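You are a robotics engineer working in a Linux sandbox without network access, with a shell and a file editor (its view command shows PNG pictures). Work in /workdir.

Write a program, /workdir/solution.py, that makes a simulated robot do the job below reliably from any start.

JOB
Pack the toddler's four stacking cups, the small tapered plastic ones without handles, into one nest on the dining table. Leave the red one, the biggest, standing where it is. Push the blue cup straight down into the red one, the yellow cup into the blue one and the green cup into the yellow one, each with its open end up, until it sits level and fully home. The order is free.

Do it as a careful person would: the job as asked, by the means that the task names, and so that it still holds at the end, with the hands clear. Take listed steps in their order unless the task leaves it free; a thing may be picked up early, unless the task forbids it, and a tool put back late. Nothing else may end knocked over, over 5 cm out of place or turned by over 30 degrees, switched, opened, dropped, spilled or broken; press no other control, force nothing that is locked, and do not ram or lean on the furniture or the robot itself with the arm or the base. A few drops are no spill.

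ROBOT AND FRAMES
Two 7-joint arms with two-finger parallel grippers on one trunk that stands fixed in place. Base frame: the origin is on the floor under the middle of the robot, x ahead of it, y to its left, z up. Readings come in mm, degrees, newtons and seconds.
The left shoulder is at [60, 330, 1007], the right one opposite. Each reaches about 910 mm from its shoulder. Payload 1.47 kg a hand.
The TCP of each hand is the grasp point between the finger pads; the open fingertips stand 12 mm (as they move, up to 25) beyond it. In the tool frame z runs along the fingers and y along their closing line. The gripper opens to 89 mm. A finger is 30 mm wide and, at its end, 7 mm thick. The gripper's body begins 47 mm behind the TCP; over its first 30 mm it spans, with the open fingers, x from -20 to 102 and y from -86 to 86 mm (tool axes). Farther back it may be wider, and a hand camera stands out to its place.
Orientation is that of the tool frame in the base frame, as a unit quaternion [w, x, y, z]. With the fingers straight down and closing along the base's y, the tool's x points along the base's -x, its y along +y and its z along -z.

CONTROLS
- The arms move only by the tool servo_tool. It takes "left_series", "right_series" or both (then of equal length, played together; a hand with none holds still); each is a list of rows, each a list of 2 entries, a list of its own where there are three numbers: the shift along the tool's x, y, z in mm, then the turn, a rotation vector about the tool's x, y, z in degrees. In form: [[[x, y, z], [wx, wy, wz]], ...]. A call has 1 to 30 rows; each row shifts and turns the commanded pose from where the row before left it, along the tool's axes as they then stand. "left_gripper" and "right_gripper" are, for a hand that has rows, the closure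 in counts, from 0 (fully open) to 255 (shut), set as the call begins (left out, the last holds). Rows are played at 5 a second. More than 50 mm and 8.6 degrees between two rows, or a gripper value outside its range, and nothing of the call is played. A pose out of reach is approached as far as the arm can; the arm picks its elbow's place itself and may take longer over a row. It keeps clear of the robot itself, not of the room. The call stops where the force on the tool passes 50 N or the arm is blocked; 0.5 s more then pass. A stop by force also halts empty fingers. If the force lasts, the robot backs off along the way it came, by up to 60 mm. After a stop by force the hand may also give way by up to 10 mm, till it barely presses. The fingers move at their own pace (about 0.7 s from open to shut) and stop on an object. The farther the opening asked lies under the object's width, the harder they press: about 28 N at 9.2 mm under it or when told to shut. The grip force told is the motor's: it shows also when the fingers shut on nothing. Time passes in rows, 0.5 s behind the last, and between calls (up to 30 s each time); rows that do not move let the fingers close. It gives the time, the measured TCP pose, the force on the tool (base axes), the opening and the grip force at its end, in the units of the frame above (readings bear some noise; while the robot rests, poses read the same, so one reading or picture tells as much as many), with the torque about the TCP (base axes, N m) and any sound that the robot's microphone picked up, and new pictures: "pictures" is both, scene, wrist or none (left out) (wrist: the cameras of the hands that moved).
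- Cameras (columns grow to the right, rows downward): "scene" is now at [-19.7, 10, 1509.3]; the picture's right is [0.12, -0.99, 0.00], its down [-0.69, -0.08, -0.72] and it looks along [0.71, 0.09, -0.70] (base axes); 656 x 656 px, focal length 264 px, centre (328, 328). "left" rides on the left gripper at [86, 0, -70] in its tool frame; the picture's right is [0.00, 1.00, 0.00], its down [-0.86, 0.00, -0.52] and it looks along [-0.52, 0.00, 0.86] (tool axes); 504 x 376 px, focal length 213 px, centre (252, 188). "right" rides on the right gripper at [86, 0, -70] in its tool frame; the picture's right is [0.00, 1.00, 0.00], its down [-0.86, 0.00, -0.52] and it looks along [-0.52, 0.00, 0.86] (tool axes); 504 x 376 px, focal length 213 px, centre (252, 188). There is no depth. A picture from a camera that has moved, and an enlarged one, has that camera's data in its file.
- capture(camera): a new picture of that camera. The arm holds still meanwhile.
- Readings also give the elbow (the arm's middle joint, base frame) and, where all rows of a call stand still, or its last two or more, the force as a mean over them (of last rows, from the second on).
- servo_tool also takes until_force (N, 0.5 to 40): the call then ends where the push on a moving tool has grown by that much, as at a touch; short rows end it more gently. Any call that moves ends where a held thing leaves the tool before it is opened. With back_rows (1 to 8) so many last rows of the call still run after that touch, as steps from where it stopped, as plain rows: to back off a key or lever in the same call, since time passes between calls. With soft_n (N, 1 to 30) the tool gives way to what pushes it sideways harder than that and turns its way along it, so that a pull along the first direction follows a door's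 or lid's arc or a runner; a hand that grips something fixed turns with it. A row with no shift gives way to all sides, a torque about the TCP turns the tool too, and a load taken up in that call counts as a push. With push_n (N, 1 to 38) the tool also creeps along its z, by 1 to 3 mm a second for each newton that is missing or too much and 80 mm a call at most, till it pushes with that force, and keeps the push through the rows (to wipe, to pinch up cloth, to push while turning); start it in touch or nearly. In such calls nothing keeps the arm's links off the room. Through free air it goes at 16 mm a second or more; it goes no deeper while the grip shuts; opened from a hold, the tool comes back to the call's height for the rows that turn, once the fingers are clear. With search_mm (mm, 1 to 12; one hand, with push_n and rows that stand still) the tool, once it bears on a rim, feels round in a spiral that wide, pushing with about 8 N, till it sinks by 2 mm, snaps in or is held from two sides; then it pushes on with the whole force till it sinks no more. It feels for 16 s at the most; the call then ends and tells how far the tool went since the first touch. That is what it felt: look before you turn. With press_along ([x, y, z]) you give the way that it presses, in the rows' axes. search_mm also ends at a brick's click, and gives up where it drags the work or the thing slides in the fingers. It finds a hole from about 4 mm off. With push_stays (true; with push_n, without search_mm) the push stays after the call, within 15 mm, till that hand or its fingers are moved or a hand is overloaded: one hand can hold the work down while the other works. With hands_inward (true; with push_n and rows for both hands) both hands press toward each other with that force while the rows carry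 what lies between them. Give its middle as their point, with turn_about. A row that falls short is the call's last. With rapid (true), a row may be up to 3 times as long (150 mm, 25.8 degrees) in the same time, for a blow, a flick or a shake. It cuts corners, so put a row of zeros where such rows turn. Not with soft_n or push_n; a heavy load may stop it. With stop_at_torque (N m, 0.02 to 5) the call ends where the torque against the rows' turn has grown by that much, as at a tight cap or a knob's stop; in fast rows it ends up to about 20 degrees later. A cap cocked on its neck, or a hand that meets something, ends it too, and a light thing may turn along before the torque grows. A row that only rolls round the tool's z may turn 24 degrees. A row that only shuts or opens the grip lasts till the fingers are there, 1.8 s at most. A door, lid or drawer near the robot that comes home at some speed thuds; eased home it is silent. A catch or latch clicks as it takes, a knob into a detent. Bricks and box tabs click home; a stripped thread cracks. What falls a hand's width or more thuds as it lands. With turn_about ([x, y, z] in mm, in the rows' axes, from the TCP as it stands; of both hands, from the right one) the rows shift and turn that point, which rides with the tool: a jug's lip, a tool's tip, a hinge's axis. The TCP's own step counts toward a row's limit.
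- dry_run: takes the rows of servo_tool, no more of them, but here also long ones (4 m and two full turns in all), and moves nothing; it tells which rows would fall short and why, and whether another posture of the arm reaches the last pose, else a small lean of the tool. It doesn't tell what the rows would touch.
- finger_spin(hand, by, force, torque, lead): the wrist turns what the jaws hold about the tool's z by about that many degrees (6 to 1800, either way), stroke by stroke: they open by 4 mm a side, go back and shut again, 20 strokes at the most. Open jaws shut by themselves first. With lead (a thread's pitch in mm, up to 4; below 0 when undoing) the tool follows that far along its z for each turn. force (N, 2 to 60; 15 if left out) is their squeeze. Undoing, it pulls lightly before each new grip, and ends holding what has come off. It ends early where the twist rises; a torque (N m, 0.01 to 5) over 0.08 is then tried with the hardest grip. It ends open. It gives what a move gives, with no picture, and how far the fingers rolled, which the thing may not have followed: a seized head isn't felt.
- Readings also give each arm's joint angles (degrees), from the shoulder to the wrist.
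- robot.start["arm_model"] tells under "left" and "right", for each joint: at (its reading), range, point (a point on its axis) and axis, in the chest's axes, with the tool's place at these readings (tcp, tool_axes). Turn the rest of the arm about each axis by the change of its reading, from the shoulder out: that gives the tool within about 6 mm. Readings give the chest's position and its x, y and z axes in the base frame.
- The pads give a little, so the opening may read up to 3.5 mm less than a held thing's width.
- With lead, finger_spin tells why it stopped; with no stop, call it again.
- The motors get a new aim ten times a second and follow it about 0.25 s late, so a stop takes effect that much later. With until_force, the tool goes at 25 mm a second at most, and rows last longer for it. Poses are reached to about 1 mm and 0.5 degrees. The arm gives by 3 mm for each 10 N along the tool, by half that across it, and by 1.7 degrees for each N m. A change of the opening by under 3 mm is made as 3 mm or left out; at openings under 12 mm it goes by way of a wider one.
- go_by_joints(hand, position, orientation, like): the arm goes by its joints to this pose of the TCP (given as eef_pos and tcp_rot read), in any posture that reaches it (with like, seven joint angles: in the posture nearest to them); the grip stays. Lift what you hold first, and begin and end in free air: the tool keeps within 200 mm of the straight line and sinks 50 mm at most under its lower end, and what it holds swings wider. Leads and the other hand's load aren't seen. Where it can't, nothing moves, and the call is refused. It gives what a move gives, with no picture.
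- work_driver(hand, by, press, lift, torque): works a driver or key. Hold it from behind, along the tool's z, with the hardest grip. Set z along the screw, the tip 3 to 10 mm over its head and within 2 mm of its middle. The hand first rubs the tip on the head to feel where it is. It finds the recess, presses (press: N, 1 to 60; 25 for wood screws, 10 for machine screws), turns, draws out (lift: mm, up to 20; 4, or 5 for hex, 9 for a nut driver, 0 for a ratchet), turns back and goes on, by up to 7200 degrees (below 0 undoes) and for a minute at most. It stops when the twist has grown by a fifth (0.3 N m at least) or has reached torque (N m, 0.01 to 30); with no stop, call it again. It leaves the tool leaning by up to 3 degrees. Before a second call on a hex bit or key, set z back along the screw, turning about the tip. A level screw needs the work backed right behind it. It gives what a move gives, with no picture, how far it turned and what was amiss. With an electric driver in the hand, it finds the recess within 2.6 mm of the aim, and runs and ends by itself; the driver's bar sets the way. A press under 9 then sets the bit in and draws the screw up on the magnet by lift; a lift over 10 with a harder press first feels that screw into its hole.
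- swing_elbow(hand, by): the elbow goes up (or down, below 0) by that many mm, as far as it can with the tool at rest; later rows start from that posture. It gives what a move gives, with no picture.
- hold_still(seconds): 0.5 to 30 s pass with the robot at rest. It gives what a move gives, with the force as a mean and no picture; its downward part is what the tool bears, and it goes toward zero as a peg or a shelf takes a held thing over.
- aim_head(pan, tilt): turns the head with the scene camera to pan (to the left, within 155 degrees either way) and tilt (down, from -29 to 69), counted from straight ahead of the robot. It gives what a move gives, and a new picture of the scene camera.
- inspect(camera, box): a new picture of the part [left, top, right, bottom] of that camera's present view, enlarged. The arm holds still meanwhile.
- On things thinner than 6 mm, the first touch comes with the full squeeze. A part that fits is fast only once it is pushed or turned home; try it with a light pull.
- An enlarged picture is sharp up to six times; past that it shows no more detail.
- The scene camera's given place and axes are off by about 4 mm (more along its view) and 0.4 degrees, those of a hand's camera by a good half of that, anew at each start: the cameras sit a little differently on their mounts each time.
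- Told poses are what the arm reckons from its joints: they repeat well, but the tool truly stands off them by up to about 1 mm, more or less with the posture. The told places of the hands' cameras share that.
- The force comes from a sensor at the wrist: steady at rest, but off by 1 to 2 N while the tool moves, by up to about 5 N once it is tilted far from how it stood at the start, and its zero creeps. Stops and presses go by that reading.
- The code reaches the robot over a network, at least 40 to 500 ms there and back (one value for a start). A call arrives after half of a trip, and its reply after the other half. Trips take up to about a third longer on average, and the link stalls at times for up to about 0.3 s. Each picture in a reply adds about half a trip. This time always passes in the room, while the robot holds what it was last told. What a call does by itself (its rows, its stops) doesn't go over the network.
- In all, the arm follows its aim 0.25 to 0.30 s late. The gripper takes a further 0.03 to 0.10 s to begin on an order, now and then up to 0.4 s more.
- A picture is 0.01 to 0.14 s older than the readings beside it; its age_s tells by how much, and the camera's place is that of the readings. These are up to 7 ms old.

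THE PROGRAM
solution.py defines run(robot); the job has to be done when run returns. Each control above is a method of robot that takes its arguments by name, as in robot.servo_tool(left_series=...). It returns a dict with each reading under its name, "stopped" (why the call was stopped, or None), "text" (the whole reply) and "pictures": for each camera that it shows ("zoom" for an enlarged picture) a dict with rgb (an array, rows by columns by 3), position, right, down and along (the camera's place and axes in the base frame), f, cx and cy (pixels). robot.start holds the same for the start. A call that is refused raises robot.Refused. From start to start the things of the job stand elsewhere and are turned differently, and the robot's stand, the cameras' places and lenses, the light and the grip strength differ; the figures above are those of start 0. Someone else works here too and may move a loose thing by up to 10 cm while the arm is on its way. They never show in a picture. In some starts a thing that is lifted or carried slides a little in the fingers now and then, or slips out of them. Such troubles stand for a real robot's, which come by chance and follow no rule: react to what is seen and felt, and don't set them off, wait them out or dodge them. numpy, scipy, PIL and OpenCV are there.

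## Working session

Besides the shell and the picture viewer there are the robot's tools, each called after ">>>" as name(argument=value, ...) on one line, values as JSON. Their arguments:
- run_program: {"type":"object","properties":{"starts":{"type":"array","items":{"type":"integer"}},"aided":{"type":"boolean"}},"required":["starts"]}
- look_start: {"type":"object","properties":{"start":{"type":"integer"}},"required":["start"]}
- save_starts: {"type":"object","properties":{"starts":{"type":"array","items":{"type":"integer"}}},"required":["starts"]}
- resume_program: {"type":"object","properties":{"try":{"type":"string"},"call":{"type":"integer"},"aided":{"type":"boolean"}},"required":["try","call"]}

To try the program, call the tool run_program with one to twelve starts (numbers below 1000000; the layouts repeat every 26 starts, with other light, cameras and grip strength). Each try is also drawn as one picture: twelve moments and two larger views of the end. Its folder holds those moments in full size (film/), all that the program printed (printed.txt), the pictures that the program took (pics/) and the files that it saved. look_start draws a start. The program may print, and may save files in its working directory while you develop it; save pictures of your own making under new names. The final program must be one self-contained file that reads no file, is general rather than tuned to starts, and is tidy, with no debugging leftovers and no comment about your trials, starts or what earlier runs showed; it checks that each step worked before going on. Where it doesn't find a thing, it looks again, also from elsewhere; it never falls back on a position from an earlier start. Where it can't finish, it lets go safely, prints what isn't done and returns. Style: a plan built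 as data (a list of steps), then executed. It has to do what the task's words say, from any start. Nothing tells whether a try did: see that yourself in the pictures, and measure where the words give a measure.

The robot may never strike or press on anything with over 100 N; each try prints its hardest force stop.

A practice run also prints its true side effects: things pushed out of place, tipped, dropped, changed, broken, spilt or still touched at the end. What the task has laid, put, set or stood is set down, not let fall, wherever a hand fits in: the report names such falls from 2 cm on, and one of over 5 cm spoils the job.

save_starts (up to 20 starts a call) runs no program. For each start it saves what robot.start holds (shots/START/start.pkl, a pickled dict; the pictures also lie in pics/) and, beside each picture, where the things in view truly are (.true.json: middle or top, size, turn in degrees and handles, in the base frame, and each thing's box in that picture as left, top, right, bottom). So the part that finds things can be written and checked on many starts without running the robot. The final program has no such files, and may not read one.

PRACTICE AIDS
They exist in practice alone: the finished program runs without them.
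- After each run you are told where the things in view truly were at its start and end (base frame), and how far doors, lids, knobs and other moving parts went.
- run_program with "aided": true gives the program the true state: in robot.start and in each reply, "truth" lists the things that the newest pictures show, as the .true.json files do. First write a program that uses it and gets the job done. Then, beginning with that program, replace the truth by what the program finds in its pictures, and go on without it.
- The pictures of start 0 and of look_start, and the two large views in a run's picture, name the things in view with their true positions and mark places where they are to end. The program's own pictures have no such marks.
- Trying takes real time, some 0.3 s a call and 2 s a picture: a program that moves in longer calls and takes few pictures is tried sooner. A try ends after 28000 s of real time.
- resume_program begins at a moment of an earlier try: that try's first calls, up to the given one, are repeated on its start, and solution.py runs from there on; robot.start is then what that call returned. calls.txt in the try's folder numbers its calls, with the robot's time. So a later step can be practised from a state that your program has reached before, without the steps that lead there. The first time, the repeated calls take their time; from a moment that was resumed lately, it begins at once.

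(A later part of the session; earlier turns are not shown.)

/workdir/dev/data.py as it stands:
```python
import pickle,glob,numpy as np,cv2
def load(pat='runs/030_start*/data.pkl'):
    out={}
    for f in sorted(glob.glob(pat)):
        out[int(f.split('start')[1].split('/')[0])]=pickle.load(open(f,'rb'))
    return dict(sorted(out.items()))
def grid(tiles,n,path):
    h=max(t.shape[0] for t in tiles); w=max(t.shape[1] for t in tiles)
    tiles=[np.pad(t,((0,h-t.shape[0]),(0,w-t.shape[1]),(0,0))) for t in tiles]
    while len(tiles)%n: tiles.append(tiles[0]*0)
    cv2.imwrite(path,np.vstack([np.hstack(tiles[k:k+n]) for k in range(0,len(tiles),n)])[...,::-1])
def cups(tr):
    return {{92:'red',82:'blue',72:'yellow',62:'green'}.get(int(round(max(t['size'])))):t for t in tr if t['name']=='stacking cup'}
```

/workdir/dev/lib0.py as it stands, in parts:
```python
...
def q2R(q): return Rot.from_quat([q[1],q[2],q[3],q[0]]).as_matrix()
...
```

View /workdir/dev/v.png

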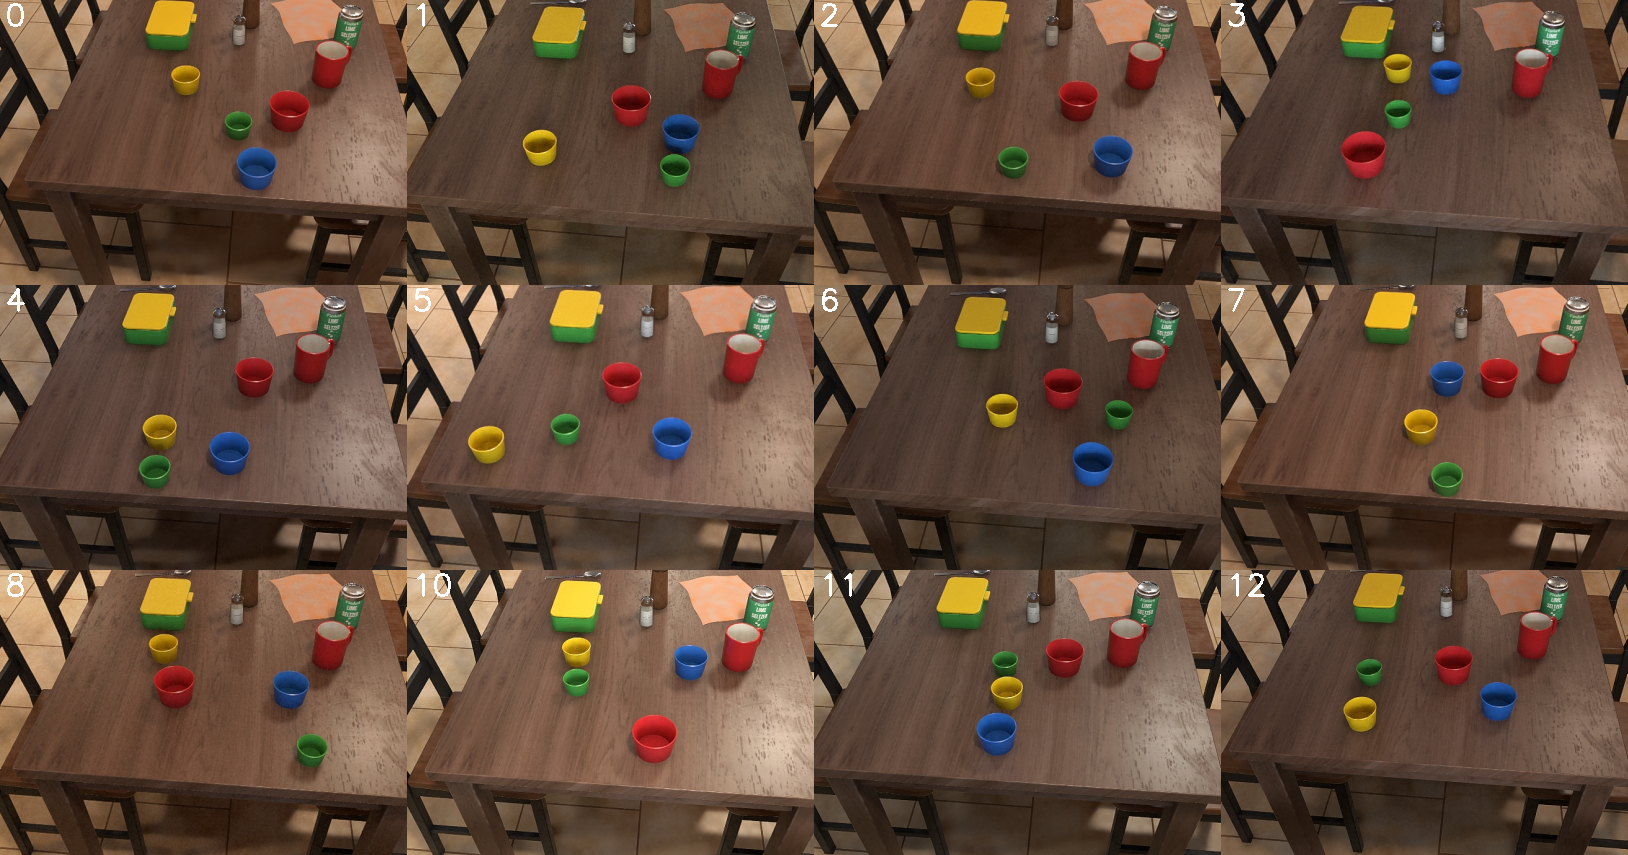

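```bash
cd /workdir && python3 - <<'EOF'
import sys; sys.path.insert(0,'dev')
from data import *
D=load(); t=[]
for s,i in ((0,2),(1,3),(3,3),(3,4),(6,5),(7,5),(10,3),(11,2),(5,4)):
    e=D[s][i]; im=e['pic']['rgb'].copy(); cv2.putText(im,f"{s} {e['cup']} {e['tilt']}",(5,25),0,.7,(255,255,255),2); t.append(im)
grid(t,3,'dev/v.png')
EOF
```

```text
(no output)
```

View /workdir/dev/v.png

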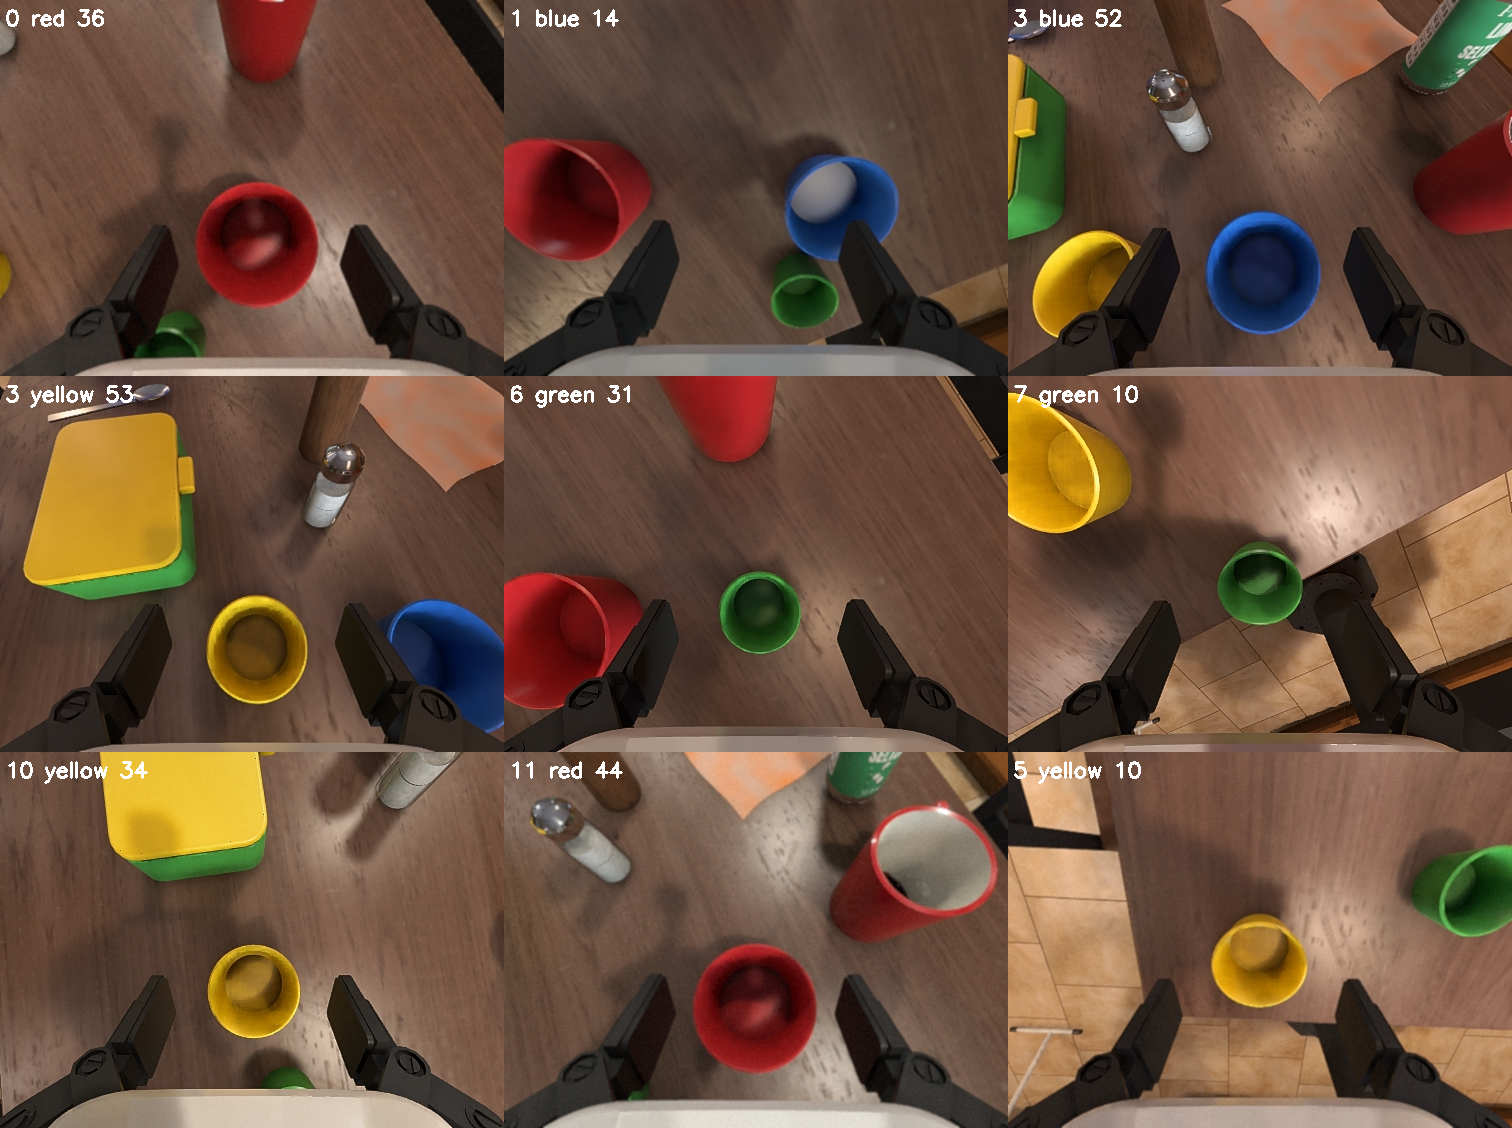

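```bash
cd /workdir && cat > src/a_head.py <<'EOF'
"""Nest four stacking cups inside the red one, and press each of them home.

Lengths are in mm, angles in degrees, forces in N, all in the robot's base frame.
"""
from collections import namedtuple

import cv2
import numpy as np
from scipy.ndimage import map_coordinates
from scipy.optimize import least_squares
from scipy.spatial.transform import Rotation

# rim, foot: radii; seat: how far its foot stands over that of the next bigger cup when it
# is home; ride: how much higher it can hang when its facets bear on those of that cup.
Cup = namedtuple("Cup", "rim foot height seat ride")
CUPS = {
    "red": Cup(46, 38, 56, 0.0, 0.0),
    "blue": Cup(41, 34, 50, 8.5, 7.5),
    "yellow": Cup(36, 29.5, 44, 6.0, 7.0),
    "green": Cup(31, 25, 38, 4.0, 3.0),
}
TABLE = 750.0  # height of the table top
UP = np.array([0.0, 0.0, 1.0])
EOF
cat > src/b_see.py <<'EOF'


# ---------------------------------------------------------------------------- seeing

TINT_LIMIT = {"red": 0.52, "yellow": 0.42, "green": 0.12, "blue": 0.12}
ANGLES = np.linspace(0, 2 * np.pi, 48, endpoint=False)
SPOKES = np.column_stack([np.cos(ANGLES), np.sin(ANGLES)])


def project(picture, points):
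    """Pixel places (column, row) of points; a pixel's middle lies at whole numbers."""
    offset = np.asarray(points, float) - picture["position"]
    depth = np.maximum(offset @ picture["along"], 1.0)
    return np.stack([picture["cx"] - 0.5 + picture["f"] * (offset @ picture["right"]) / depth,
                     picture["cy"] - 0.5 + picture["f"] * (offset @ picture["down"]) / depth], -1)


def sample(image, pixels):
    """The image's values at these pixel places; nan outside the picture."""
    return map_coordinates(image, [pixels[..., 1], pixels[..., 0]], order=1, cval=np.nan)


def colour_maps(picture, names):
    """How strongly each pixel shows one of these cups' colours, and a mask of those that do."""
    rgb = cv2.GaussianBlur(picture["rgb"].astype(np.float32), (0, 0), 0.7)
    r, g, b = rgb.transpose(2, 0, 1)
    excess = {"red": r - np.maximum(g, b), "yellow": np.minimum(r, g) - b,
              "green": g - np.maximum(r, b), "blue": b - np.maximum(r, g)}
    brightness = rgb.max(2) + 12
    mask = np.any([excess[name] > TINT_LIMIT[name] * brightness for name in names], 0)
    return np.max([excess[name] for name in names], 0), mask.astype(np.float32)


def outline(picture, name, places, spokes=SPOKES):
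    """The outermost pixel along each spoke of a cup that stands upright at each place."""
    cup = CUPS[name]
    ring = np.column_stack([SPOKES, np.zeros(len(SPOKES))])
    shape = np.vstack([ring * cup.rim + UP * cup.height, ring * cup.foot]) + UP * TABLE
    feet = np.column_stack([places, np.zeros(len(places))])
    pixels = project(picture, feet[:, None] + shape)
    outermost = (pixels @ spokes.T).argmax(1)
    return np.take_along_axis(pixels, outermost[..., None], 1)


def rough_place(picture, name, mask, region):
    """The place in the region (two corners) where the cup's outline fits the mask best."""
    places = np.mgrid[region[0][0]:region[1][0]:4.0, region[0][1]:region[1][1]:4.0].reshape(2, -1).T
    middles = np.column_stack([places, np.full(len(places), TABLE + 0.7 * CUPS[name].height)])
    scale = picture["f"] / np.maximum((middles - picture["position"]) @ picture["along"], 1.0)
    gaps = cv2.distanceTransform((mask == 0).astype(np.uint8), cv2.DIST_L2, 3)
    likely = sample(gaps, project(picture, middles)) < 0.8 * CUPS[name].rim * scale
    if not likely.any():
        return None
    places, margin, spokes = places[likely], 3.5 * scale[likely, None, None], SPOKES[::2]
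    edges = outline(picture, name, places, spokes)
    contrast = sample(mask, edges - margin * spokes) - sample(mask, edges + margin * spokes)
    return places[np.nan_to_num(contrast).sum(1).argmax()]


def edge_offsets(image, pixels, normals, reach):
    """How far along each normal the image falls most steeply, and how steeply."""
    steps = np.arange(-reach - 1, reach + 1.01, 0.5)
    profiles = sample(image, pixels[:, None] + steps[:, None] * normals[:, None])
    fall = np.nan_to_num(profiles[:, :-2] - profiles[:, 2:])
    peak = fall[:, 1:-1].argmax(1) + 1
    before, top, after = (fall[np.arange(len(fall)), peak + k] for k in (-1, 0, 1))
    shift = np.clip(0.5 * (after - before) / np.maximum(2 * top - before - after, 1e-6), -1, 1)
    return steps[peak + 1] + 0.5 * shift, top


def find_cup(picture, names, region):
    """Where the upright cup names[0], which holds the other names, stands in the region.

    Gives its place and the share of its outline that the picture bears out.
    """
    name = names[0]
    strength, mask = colour_maps(picture, names)
    place = rough_place(picture, name, mask, region)
    if place is None:
        return None, 0.0
    scale = picture["f"] / np.linalg.norm([*place, TABLE + CUPS[name].height] - picture["position"])
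    swell = 0.0
    for reach in (5 * scale + 1, 3 * scale + 1, 3):
        pixels = outline(picture, name, place[None])[0]
        pixels += SPOKES * edge_offsets(strength, pixels, SPOKES, reach)[0][:, None]
        inside = np.maximum(sample(mask, pixels - 1.5 * SPOKES), sample(mask, pixels - 3 * SPOKES))
        good = (inside > 0.5) & (sample(mask, pixels + 3 * SPOKES) < 0.5)

        def misfit(guess):
            gap = ((outline(picture, name, guess[None, :2])[0] - pixels) * SPOKES).sum(1)
            return np.append((gap + guess[2] * scale)[good], guess[2])

        if good.sum() < 10:
            return None, 0.0
        fit = least_squares(misfit, [*place, swell], loss="cauchy", f_scale=0.5, diff_step=1e-4)
        place, swell = fit.x[:2], fit.x[2]
    borne_out = np.abs(fit.fun[:-1]) < max(1.0, scale)
    return place, borne_out.sum() / len(SPOKES) * (abs(swell) < 2.5)
EOF
cat > dev/t1.py <<'EOF'
import sys,time; sys.path.insert(0,'dev')
from data import *
exec(open('src/a_head.py').read()+open('src/b_see.py').read())
D=load(); ALL=((400,-400),(1050,550))
for s,d in D.items():
    for e in d[:2]:
        T=cups(e['truth']); t0=time.time(); o=''
        for k in CUPS:
            p,q=find_cup(e['pic'],[k],ALL)
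            o+=f" {k} {None if p is None else np.round(p-T[k]['centre'][:2],1)} {q:.2f}"
        print(s,e['kind'],o,round(time.time()-t0,1))
EOF
python3 dev/t1.py
```

```text
0 scene  red [4.1 0. ] 1.00 blue [3.2 0.7] 1.00 yellow [5.7 1.4] 1.00 green [3.5 0.9] 1.00 0.3
0 zoom  red [2.8 0.6] 1.00 blue [2.5 0.8] 1.00 yellow [4.5 1. ] 1.00 green [2.7 0.7] 1.00 0.3
1 scene  red [ 9.4 -2.1] 1.00 blue [ 7.9 -2.6] 1.00 yellow [ 9.6 -0.1] 1.00 green [ 7.3 -2. ] 1.00 0.2
1 zoom  red [ 8.7 -2.2] 0.96 blue [ 7.6 -2.6] 0.94 yellow [ 9.1 -0.5] 1.00 green [ 6.7 -2. ] 1.00 0.3
2 scene  red [-1.   5.7] 1.00 blue [-3.2  5.6] 1.00 yellow [2.5 8.1] 1.00 green [-2.4  7.9] 1.00 0.2
2 zoom  red [-2.3  5.8] 1.00 blue [-4.   5.8] 1.00 yellow [1.6 8.2] 1.00 green [-2.6  7.7] 1.00 0.2
3 scene  red [6.4 8.7] 1.00 blue [9.4 8.4] 0.00 yellow [10.5 10.1] 0.94 green [7.9 8.6] 1.00 0.2
3 zoom  red [6.  8.5] 1.00 blue [9.7 8.2] 1.00 yellow [10.5  9.9] 1.00 green [7.7 8.6] 1.00 0.3
4 scene  red [9.1 2. ] 1.00 blue [6.  0.8] 1.00 yellow [4.7 2. ] 1.00 green [3.1 1.8] 1.00 0.3
4 zoom  red [8.3 1.7] 1.00 blue [5.4 0.8] 1.00 yellow [3.9 2. ] 1.00 green [2.8 1.3] 1.00 0.3
5 scene  red [15.9 -1.5] 1.00 blue [10.8 -3.5] 1.00 yellow [11.   3.5] 1.00 green [11.5  0.4] 1.00 0.3
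5 zoom  red [15.4 -2. ] 1.00 blue [10.4 -3.5] 1.00 yellow [10.8  3.4] 1.00 green [11.5  0.4] 1.00 0.3
6 scene  red [-6.9  2.3] 1.00 blue [-4.8  2.1] 1.00 yellow [-5.8  2.4] 1.00 green [-6.4  2.5] 1.00 0.3
6 zoom  red [-7.2  2.6] 1.00 blue [-4.9  2.2] 1.00 yellow [-6.1  2.3] 1.00 green [-6.6  2.6] 1.00 0.3
7 scene  red [14.8 -1.8] 1.00 blue [14.5 -0.4] 1.00 yellow [11.8 -0.4] 1.00 green [9.1 0.1] 1.00 0.2
7 zoom  red [13.5 -1.8] 1.00 blue [13.7 -0.5] 1.00 yellow [11. -0.] 1.00 green [ 9.  -0.2] 1.00 0.3
8 scene  red [6.2 5.3] 1.00 blue [6.2 4.2] 1.00 yellow [7.2 6. ] 0.96 green [4.5 4.4] 1.00 0.3
8 zoom  red [5.2 5.2] 1.00 blue [5.4 4.4] 1.00 yellow [6.1 5.5] 1.00 green [4.1 4.2] 1.00 0.3
10 scene  red [-0.5 -2.8] 1.00 blue [-0.1 -1.8] 1.00 yellow [-1.8 -2.4] 0.92 green [-1.9 -2.6] 1.00 0.3
10 zoom  red [-0.9 -2.6] 1.00 blue [-0.3 -1.9] 1.00 yellow [-2.2 -2.6] 1.00 green [-2.3 -2.8] 1.00 0.3
11 scene  red [12.   2.1] 1.00 blue [8.  3.3] 1.00 yellow [8.7 3.3] 0.85 green [11.2  3.9] 1.00 0.2
11 zoom  red [11.5  2.7] 1.00 blue [7.3 3.5] 1.00 yellow [9.  3.5] 1.00 green [10.3  4.2] 0.92 0.3
12 scene  red [-4.9 -8.5] 1.00 blue [-3.  -6.9] 1.00 yellow [ -3.2 -11. ] 1.00 green [ -5.2 -11.5] 1.00 0.2
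12 zoom  red [-5.4 -8.8] 1.00 blue [-3.2 -7. ] 1.00 yellow [ -3.5 -10.8] 1.00 green [ -5.9 -11.6] 1.00 0.2
```

```bash
cd /workdir && cat > dev/t2.py <<'EOF'
import sys,time; sys.path.insert(0,'dev')
from data import *
from lib0 import q2R
exec(open('src/a_head.py').read()+open('src/b_see.py').read())
D=load(); E={}
for s,d in D.items():
  for h in ('left','right'):
    rows=[];A=[];y=[]
    for e in d[2:]:
        if e['hand']!=h: continue
        T=cups(e['truth']); R=q2R(e['rot']); pic=e['pic']
        for k in T:
            c=np.array(T[k]['centre'][:2]); p,q=find_cup(pic,[k],(c-120,c+120))
            if k==e['cup']: rows.append(f"{k}{e['tilt']} {q:.2f} {np.round((R.T@[*(p-c),0])[1],1)}")
            if q>0.7 and (k==e['cup']):
                # camera really at told+R e : estimate is off by -(R e) along the ray
                ray=np.array([*c,750+CUPS[k].height])-pic['position']; ray/=ray[2]
                M=-(np.eye(3)-np.outer(ray,[0,0,1]))[:2]@R
                A.append(M); y.append(p-c)
    A=np.vstack(A+[np.eye(3)*0.15]); y=np.concatenate(y+[np.zeros(3)])
    x=np.linalg.lstsq(A,y,rcond=None)[0]; E[s,h]=x
    print(s,h,x.round(1),'res',np.abs(A@x-y)[:-3].max().round(1),rows)
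pickle.dump(E,open('dev/E.pkl','wb'))
EOF
python3 dev/t2.py
```

```text
0 left [-3.1 -4.5  2.2] res 0.5 ['red36 1.00 4.4', 'blue10 1.00 4.4', 'yellow38 1.00 4.5', 'green11 0.92 4.5']
0 right [ 3.3 -2.6  2.6] res 0.3 ['red18 1.00 2.9', 'blue10 1.00 2.7', 'green17 0.92 2.4']
1 left [-0.7 -1.8 -3.8] res 0.3 ['red19 0.98 1.7', 'blue14 0.90 0.1', 'yellow10 0.79 2.0', 'green10 0.77 2.1']
1 right [-1.4 -0.5  0.4] res 0.3 ['red34 1.00 0.4', 'blue10 1.00 0.5', 'yellow32 0.98 0.7', 'green10 0.75 0.3']
2 left [ 2.3 -1.4 -5.3] res 0.6 ['red38 1.00 1.7', 'blue11 1.00 -1.2', 'yellow32 1.00 1.9', 'green10 0.79 1.4']
2 right [-2.2 -1.  -0.2] res 0.5 ['red31 1.00 1.4', 'blue10 1.00 0.9', 'green10 1.00 0.6']
3 left [-2.2 -2.8  4. ] res 0.7 ['red10 0.83 2.0', 'blue52 1.00 3.1', 'yellow53 1.00 3.4', 'green10 0.77 2.7']
3 right [-0.6 -0.2 -0.5] res 0.0 ['red21 1.00 0.2']
4 left [-1.6 -1.9  1.2] res 0.4 ['red41 1.00 2.1', 'blue10 1.00 1.6', 'yellow10 1.00 1.9', 'green10 0.90 2.1']
4 right [-0.9  3.1  1.2] res 0.8 ['red40 1.00 -2.2', 'blue10 1.00 -3.3', 'yellow23 1.00 -3.0', 'green10 0.92 -3.8']
5 left [ 2.5  0.5 -3.2] res 0.5 ['red22 1.00 -0.8', 'blue10 0.94 -0.0', 'yellow10 0.88 -0.3', 'green10 0.92 -0.5']
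5 right [-0.9 -1.   1. ] res 0.5 ['blue10 1.00 1.3', 'green25 1.00 0.6']
6 left [-1.6 -2.  -0.6] res 0.3 ['red31 1.00 1.8', 'blue10 0.98 2.0', 'yellow10 0.77 2.2', 'green31 1.00 1.9']
6 right [-1.9 -0.2 -0.1] res 0.3 ['red34 1.00 0.2', 'blue10 1.00 0.5', 'yellow32 1.00 0.0', 'green10 0.83 0.0']
7 left [-2.5 -1.1  0.6] res 0.5 ['red48 1.00 1.2', 'blue30 0.81 0.8', 'yellow10 1.00 1.1', 'green10 1.00 1.3']
7 right [-2.1 -2.1 -0.6] res 0.4 ['red34 1.00 2.5', 'blue35 1.00 1.6', 'yellow15 0.90 2.4', 'green10 1.00 2.0']
8 left [-2.4  3.7 -0.7] res 0.2 ['red10 0.88 -3.9', 'blue30 1.00 -3.7', 'yellow34 1.00 -3.8', 'green10 0.79 -3.6']
8 right [ 0.4 -0.5  0.2] res 0.2 ['red39 1.00 0.7', 'blue12 1.00 0.5', 'green10 1.00 0.3']
10 left [ 0.1 -0.7 -2.3] res 0.3 ['red10 0.85 0.7', 'yellow34 1.00 0.8', 'green10 0.75 0.7']
10 right [-1.6 -0.4 -2.8] res 0.4 ['red10 0.85 0.8', 'blue38 1.00 0.0']
11 left [-2.2  0.8 -0.3] res 0.3 ['red44 1.00 -0.9', 'blue10 1.00 -1.0', 'yellow10 0.94 -0.5', 'green23 1.00 -0.9']
11 right [-0.9 -1.3  1. ] res 0.3 ['blue10 1.00 1.1', 'yellow29 1.00 1.5']
12 left [-0.6 -1.7 -1. ] res 0.2 ['red33 1.00 1.6', 'blue18 0.98 1.5', 'yellow10 0.77 1.8', 'green14 0.79 1.8']
12 right [-1.7 -0.6  1.9] res 0.3 ['blue10 0.98 0.6', 'yellow37 1.00 0.6']
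```

```bash
cd /workdir && cat > dev/t3.py <<'EOF'
import sys,time; sys.path.insert(0,'dev')
from data import *
from lib0 import q2R
exec(open('src/a_head.py').read()+open('src/b_see.py').read())
D=load(); E=pickle.load(open('dev/E.pkl','rb')); t=[]
for s,i in ((0,2),(10,3),(5,2)):
    e=D[s][i]; R=q2R(e['rot']); pic=dict(e['pic']); pic['position']=pic['position']+R@E[s,e['hand']]
    k=7; x0,y0=90,205
    im=cv2.resize(pic['rgb'][y0:y0+130,x0:x0+110],None,fx=k,fy=k,interpolation=cv2.INTER_CUBIC)
    im=np.clip(255*(im/255.)**0.55,0,255).astype(np.uint8)
    P=np.array([[15,51.35,-12],[15,51.35,12],[15,44.35,12],[-15,44.35,12],[-15,44.35,-25]])*[1,-1,1]
    u=(project(pic,np.array(e['pos'])+P@R.T)-[x0,y0]+.5)*k-.5
    cv2.polylines(im,[u.round().astype(np.int32)],False,(0,255,0),1)
    t.append(im[:,200:])
grid(t,3,'dev/v.png')
EOF
python3 dev/t3.py
```

```text
(no output)
```

View /workdir/dev/v.png

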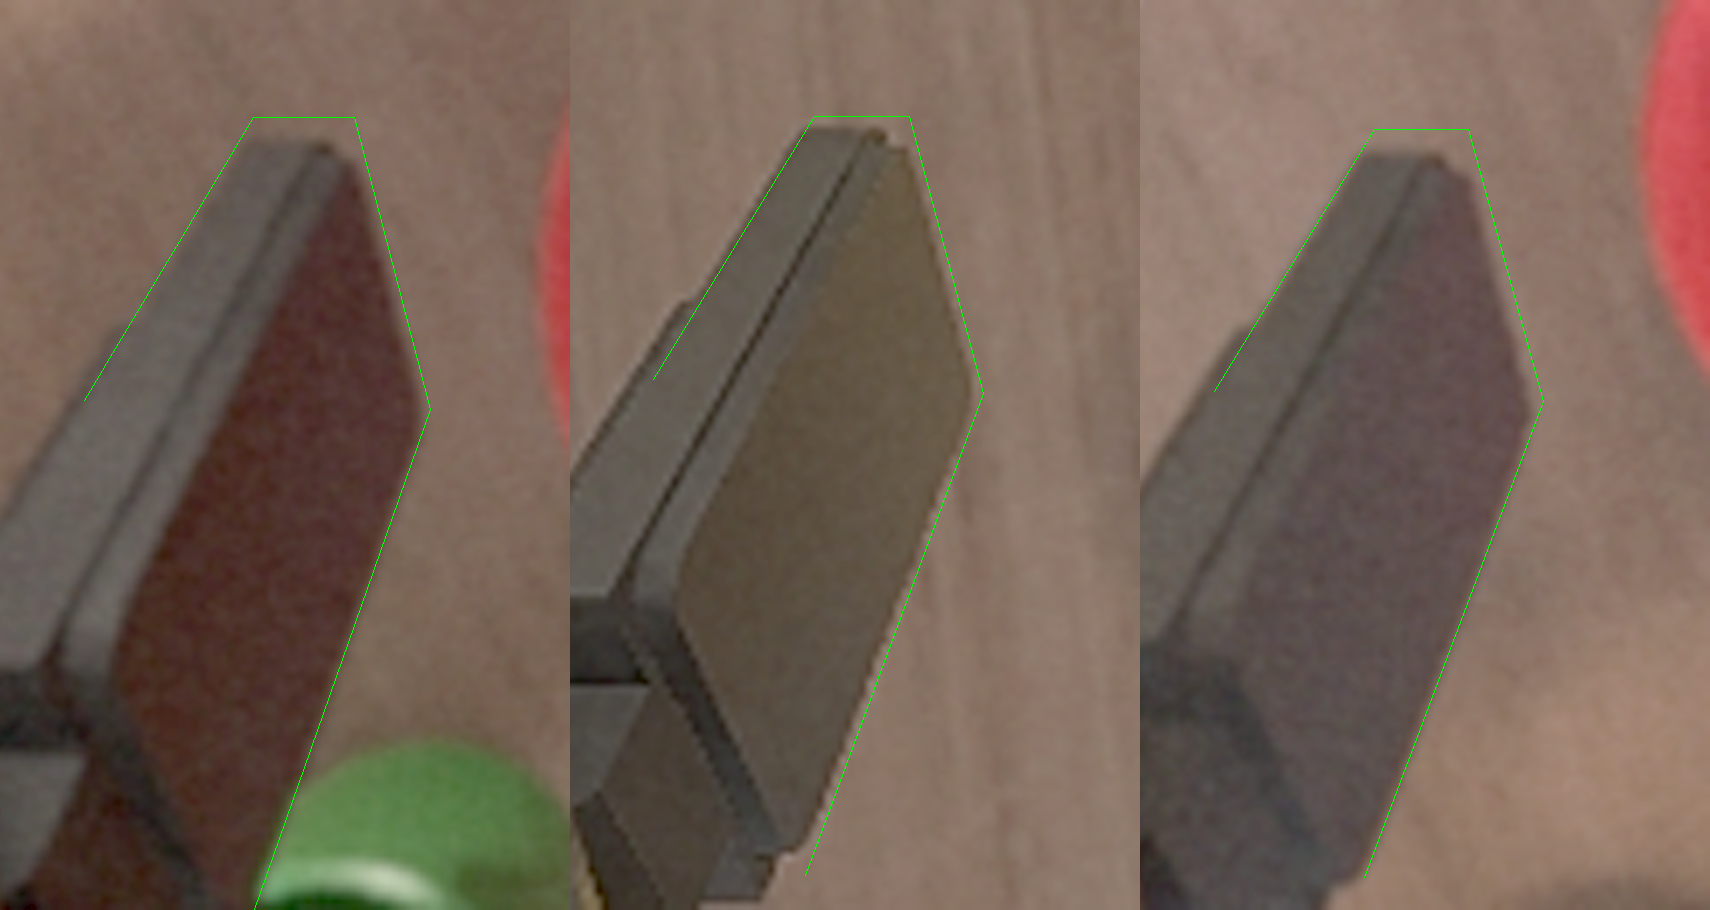

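```bash
cd /workdir && cat > src/c_cal.py <<'EOF'


# Straight edges of the open finger on the tool's +y side, as its camera sees them against
# what lies beyond; they run round the finger's tip, in the tool's axes.
FINGER_EDGES = [((15, 51.3, -4), (15, 51.3, 7)), ((14.1, 50.6, 11), (14.1, 48, 11)),
                ((9, 44.6, 10.5), (-11, 44.6, 10.5)), ((-15, 44.7, 5), (-15, 44.7, -20))]


def mount_error(picture, tcp, axes):
    """How far a hand camera sits from its told place (tool axes), judged by the open fingers.

    Gives None where the picture doesn't show their edges clearly.
    """
    marks, normals = [], []
    for side in (1, -1):
        for edge in FINGER_EDGES:
            line = tcp + (np.linspace(*edge, 8) * [1, side, 1]) @ axes.T
            du, dv = np.diff(project(picture, line[[0, -1]]), axis=0)[0]
            marks.append(line)
            normals.append(np.tile(side * np.array([-dv, du]) / np.hypot(du, dv), (8, 1)))
    marks, normals = np.vstack(marks), np.vstack(normals)
    light = cv2.GaussianBlur(picture["rgb"].max(2).astype(np.float32), (0, 0), 0.7)

    def seen(error):
        return project(picture, marks - (error @ axes.T)[..., None, :])

    errors = np.mgrid[-10:10.1, -10:10.1, -10:10.1].reshape(3, -1).T
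    pixels = seen(errors)
    rise = sample(light, pixels + 1.5 * normals) - sample(light, pixels - 1.5 * normals)
    error = errors[np.clip(np.nan_to_num(rise), -25, 25).sum(1).argmax()]
    for _ in range(2):
        pixels = seen(error)
        offsets, steepness = edge_offsets(-light, pixels, normals, 2)
        pixels += offsets[:, None] * normals
        clear = steepness > 4
        if clear.mean() < 0.7:
            return None
        fit = least_squares(lambda e: ((seen(e) - pixels) * normals).sum(1)[clear], error,
                            loss="cauchy", f_scale=0.5)
        error = fit.x
    return error if np.sum(np.abs(fit.fun) < 1) > 0.7 * len(marks) else None
EOF
cat > dev/t4.py <<'EOF'
import sys,time; sys.path.insert(0,'dev')
from data import *
from lib0 import q2R
exec(open('src/a_head.py').read()+open('src/b_see.py').read()+open('src/c_cal.py').read())
D=load(); E=pickle.load(open('dev/E.pkl','rb')); res=[]; dif=[]
for s,d in D.items():
  for h in ('left','right'):
    o=[]; es=[]
    for e in d[2:]:
        if e['hand']!=h: continue
        R=q2R(e['rot']); x=mount_error(e['pic'],np.array(e['pos']),R)
        o.append(None if x is None else x.round(1).tolist())
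        if x is None: continue
        pic=dict(e['pic']); pic['position']=pic['position']+R@x; k=e['cup']
        c=np.array(cups(e['truth'])[k]['centre'][:2]); p,q=find_cup(pic,[k],(c-120,c+120))
        y=R[:2,1]; res.append([(p-c)@[-y[1],y[0]]*-1,(p-c)@y,e['tilt']]); es.append(x)
    print(s,h,E[s,h].round(1),o); dif.append(np.mean(es,0)-E[s,h])
res=np.array(res); print(res.mean(0),res.std(0),np.abs(res).max(0)); print(np.mean(dif,0),np.std(dif,0)); print(res[res[:,2]>25].mean(0),res[res[:,2]<=25].mean(0))
EOF
time python3 dev/t4.py
```

```text
0 left [-3.1 -4.5  2.2] [[-2.0, -4.2, 1.1], [-2.5, -4.4, 1.9], [-2.2, -4.3, 1.6], [-2.4, -4.3, 1.1]]
0 right [ 3.3 -2.6  2.6] [[-0.1, -2.2, 5.3], [-0.1, -1.8, 5.6], [0.1, -1.7, 5.3]]
1 left [-0.7 -1.8 -3.8] [[-3.1, -1.1, -1.5], [-3.5, -1.4, -1.2], [-3.5, -1.6, -1.6], [-3.4, -1.3, -1.0]]
1 right [-1.4 -0.5  0.4] [[-2.7, -0.4, 0.4], None, [-2.9, -0.3, 0.4], [-2.7, -0.0, 1.1]]
2 left [ 2.3 -1.4 -5.3] [[-0.8, -1.3, -1.8], [-0.9, -1.2, -1.7], [-0.7, -1.3, -1.8], [-1.3, -1.4, -1.2]]
2 right [-2.2 -1.  -0.2] [[-0.6, -0.1, -3.0], [-0.7, 0.1, -3.2], [-1.1, 0.5, -3.0]]
3 left [-2.2 -2.8  4. ] [[-2.5, -1.2, 3.2], [-2.0, -1.1, 2.8], [-2.1, -1.1, 2.9], [-1.9, -1.2, 2.7]]
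3 right [-0.6 -0.2 -0.5] [[0.2, -0.9, -2.5]]
4 left [-1.6 -1.9  1.2] [[0.2, -1.8, -0.0], [-0.3, -2.1, 0.3], [-0.3, -1.7, -0.3], None]
4 right [-0.9  3.1  1.2] [[-0.4, 2.3, 0.7], None, [-0.3, 3.2, 0.2], None]
5 left [ 2.5  0.5 -3.2] [[2.9, 0.6, -3.3], [2.7, 0.5, -3.2], [2.9, 0.1, -3.5], [3.0, 0.5, -3.7]]
5 right [-0.9 -1.   1. ] [[-0.4, -0.8, -0.2], [0.0, -1.2, -0.7]]
6 left [-1.6 -2.  -0.6] [[-1.8, -0.7, -0.9], [-2.1, -1.1, -0.4], [-2.1, -1.0, -1.2], [-2.1, -0.8, -1.0]]
6 right [-1.9 -0.2 -0.1] [[-2.7, -0.6, -0.6], [-3.0, -0.6, 0.1], [-2.5, -1.0, -0.9], [-2.5, -0.8, -0.3]]
7 left [-2.5 -1.1  0.6] [[-2.1, -0.8, 0.8], [-1.9, -0.8, 0.6], [-2.1, -0.8, 0.7], None]
7 right [-2.1 -2.1 -0.6] [[-2.9, -0.7, 0.3], [-2.8, -0.3, 0.5], [-2.5, -0.7, 0.3], [-2.9, -0.4, 0.7]]
8 left [-2.4  3.7 -0.7] [[-2.1, 3.7, -0.9], [-2.3, 3.2, -0.9], [-2.2, 3.5, -0.9], None]
8 right [ 0.4 -0.5  0.2] [[2.4, -0.7, -2.4], [2.2, -0.4, -2.5], [2.6, -0.3, -2.5]]
10 left [ 0.1 -0.7 -2.3] [[1.6, 0.3, -4.9], [1.8, 0.6, -5.3], [1.8, 0.5, -5.4]]
10 right [-1.6 -0.4 -2.8] [[-2.9, -0.5, -1.8], [-2.5, -0.1, -2.5]]
11 left [-2.2  0.8 -0.3] [[-2.1, 0.8, -0.5], [-2.5, 0.7, -0.3], [-2.4, 0.8, -0.3], [-2.4, 1.0, -0.4]]
11 right [-0.9 -1.3  1. ] [[-1.6, -0.8, 1.7], [-1.5, -1.4, 1.4]]
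12 left [-0.6 -1.7 -1. ] [[1.6, -1.0, -4.0], [1.3, -1.1, -4.1], [0.8, -1.4, -4.1], [1.0, -1.2, -4.1]]
12 right [-1.7 -0.6  1.9] [[-4.1, -0.3, 4.0], [-4.0, -0.7, 3.5]]
[ 0.3456842   0.35284274 21.37333333] [ 0.44250424  0.73449363 12.69621816] [ 1.23570558  2.2577653  53.        ]
[-0.18975619  0.31588651 -0.25978431] [1.50056454 0.61312992 1.7643958 ]
[ 0.41840331  0.46450599 36.42857143] [ 0.30236217  0.28631996 12.40425532]
real	0m7.475s
user	0m7.405s
sys	0m0.271s
```

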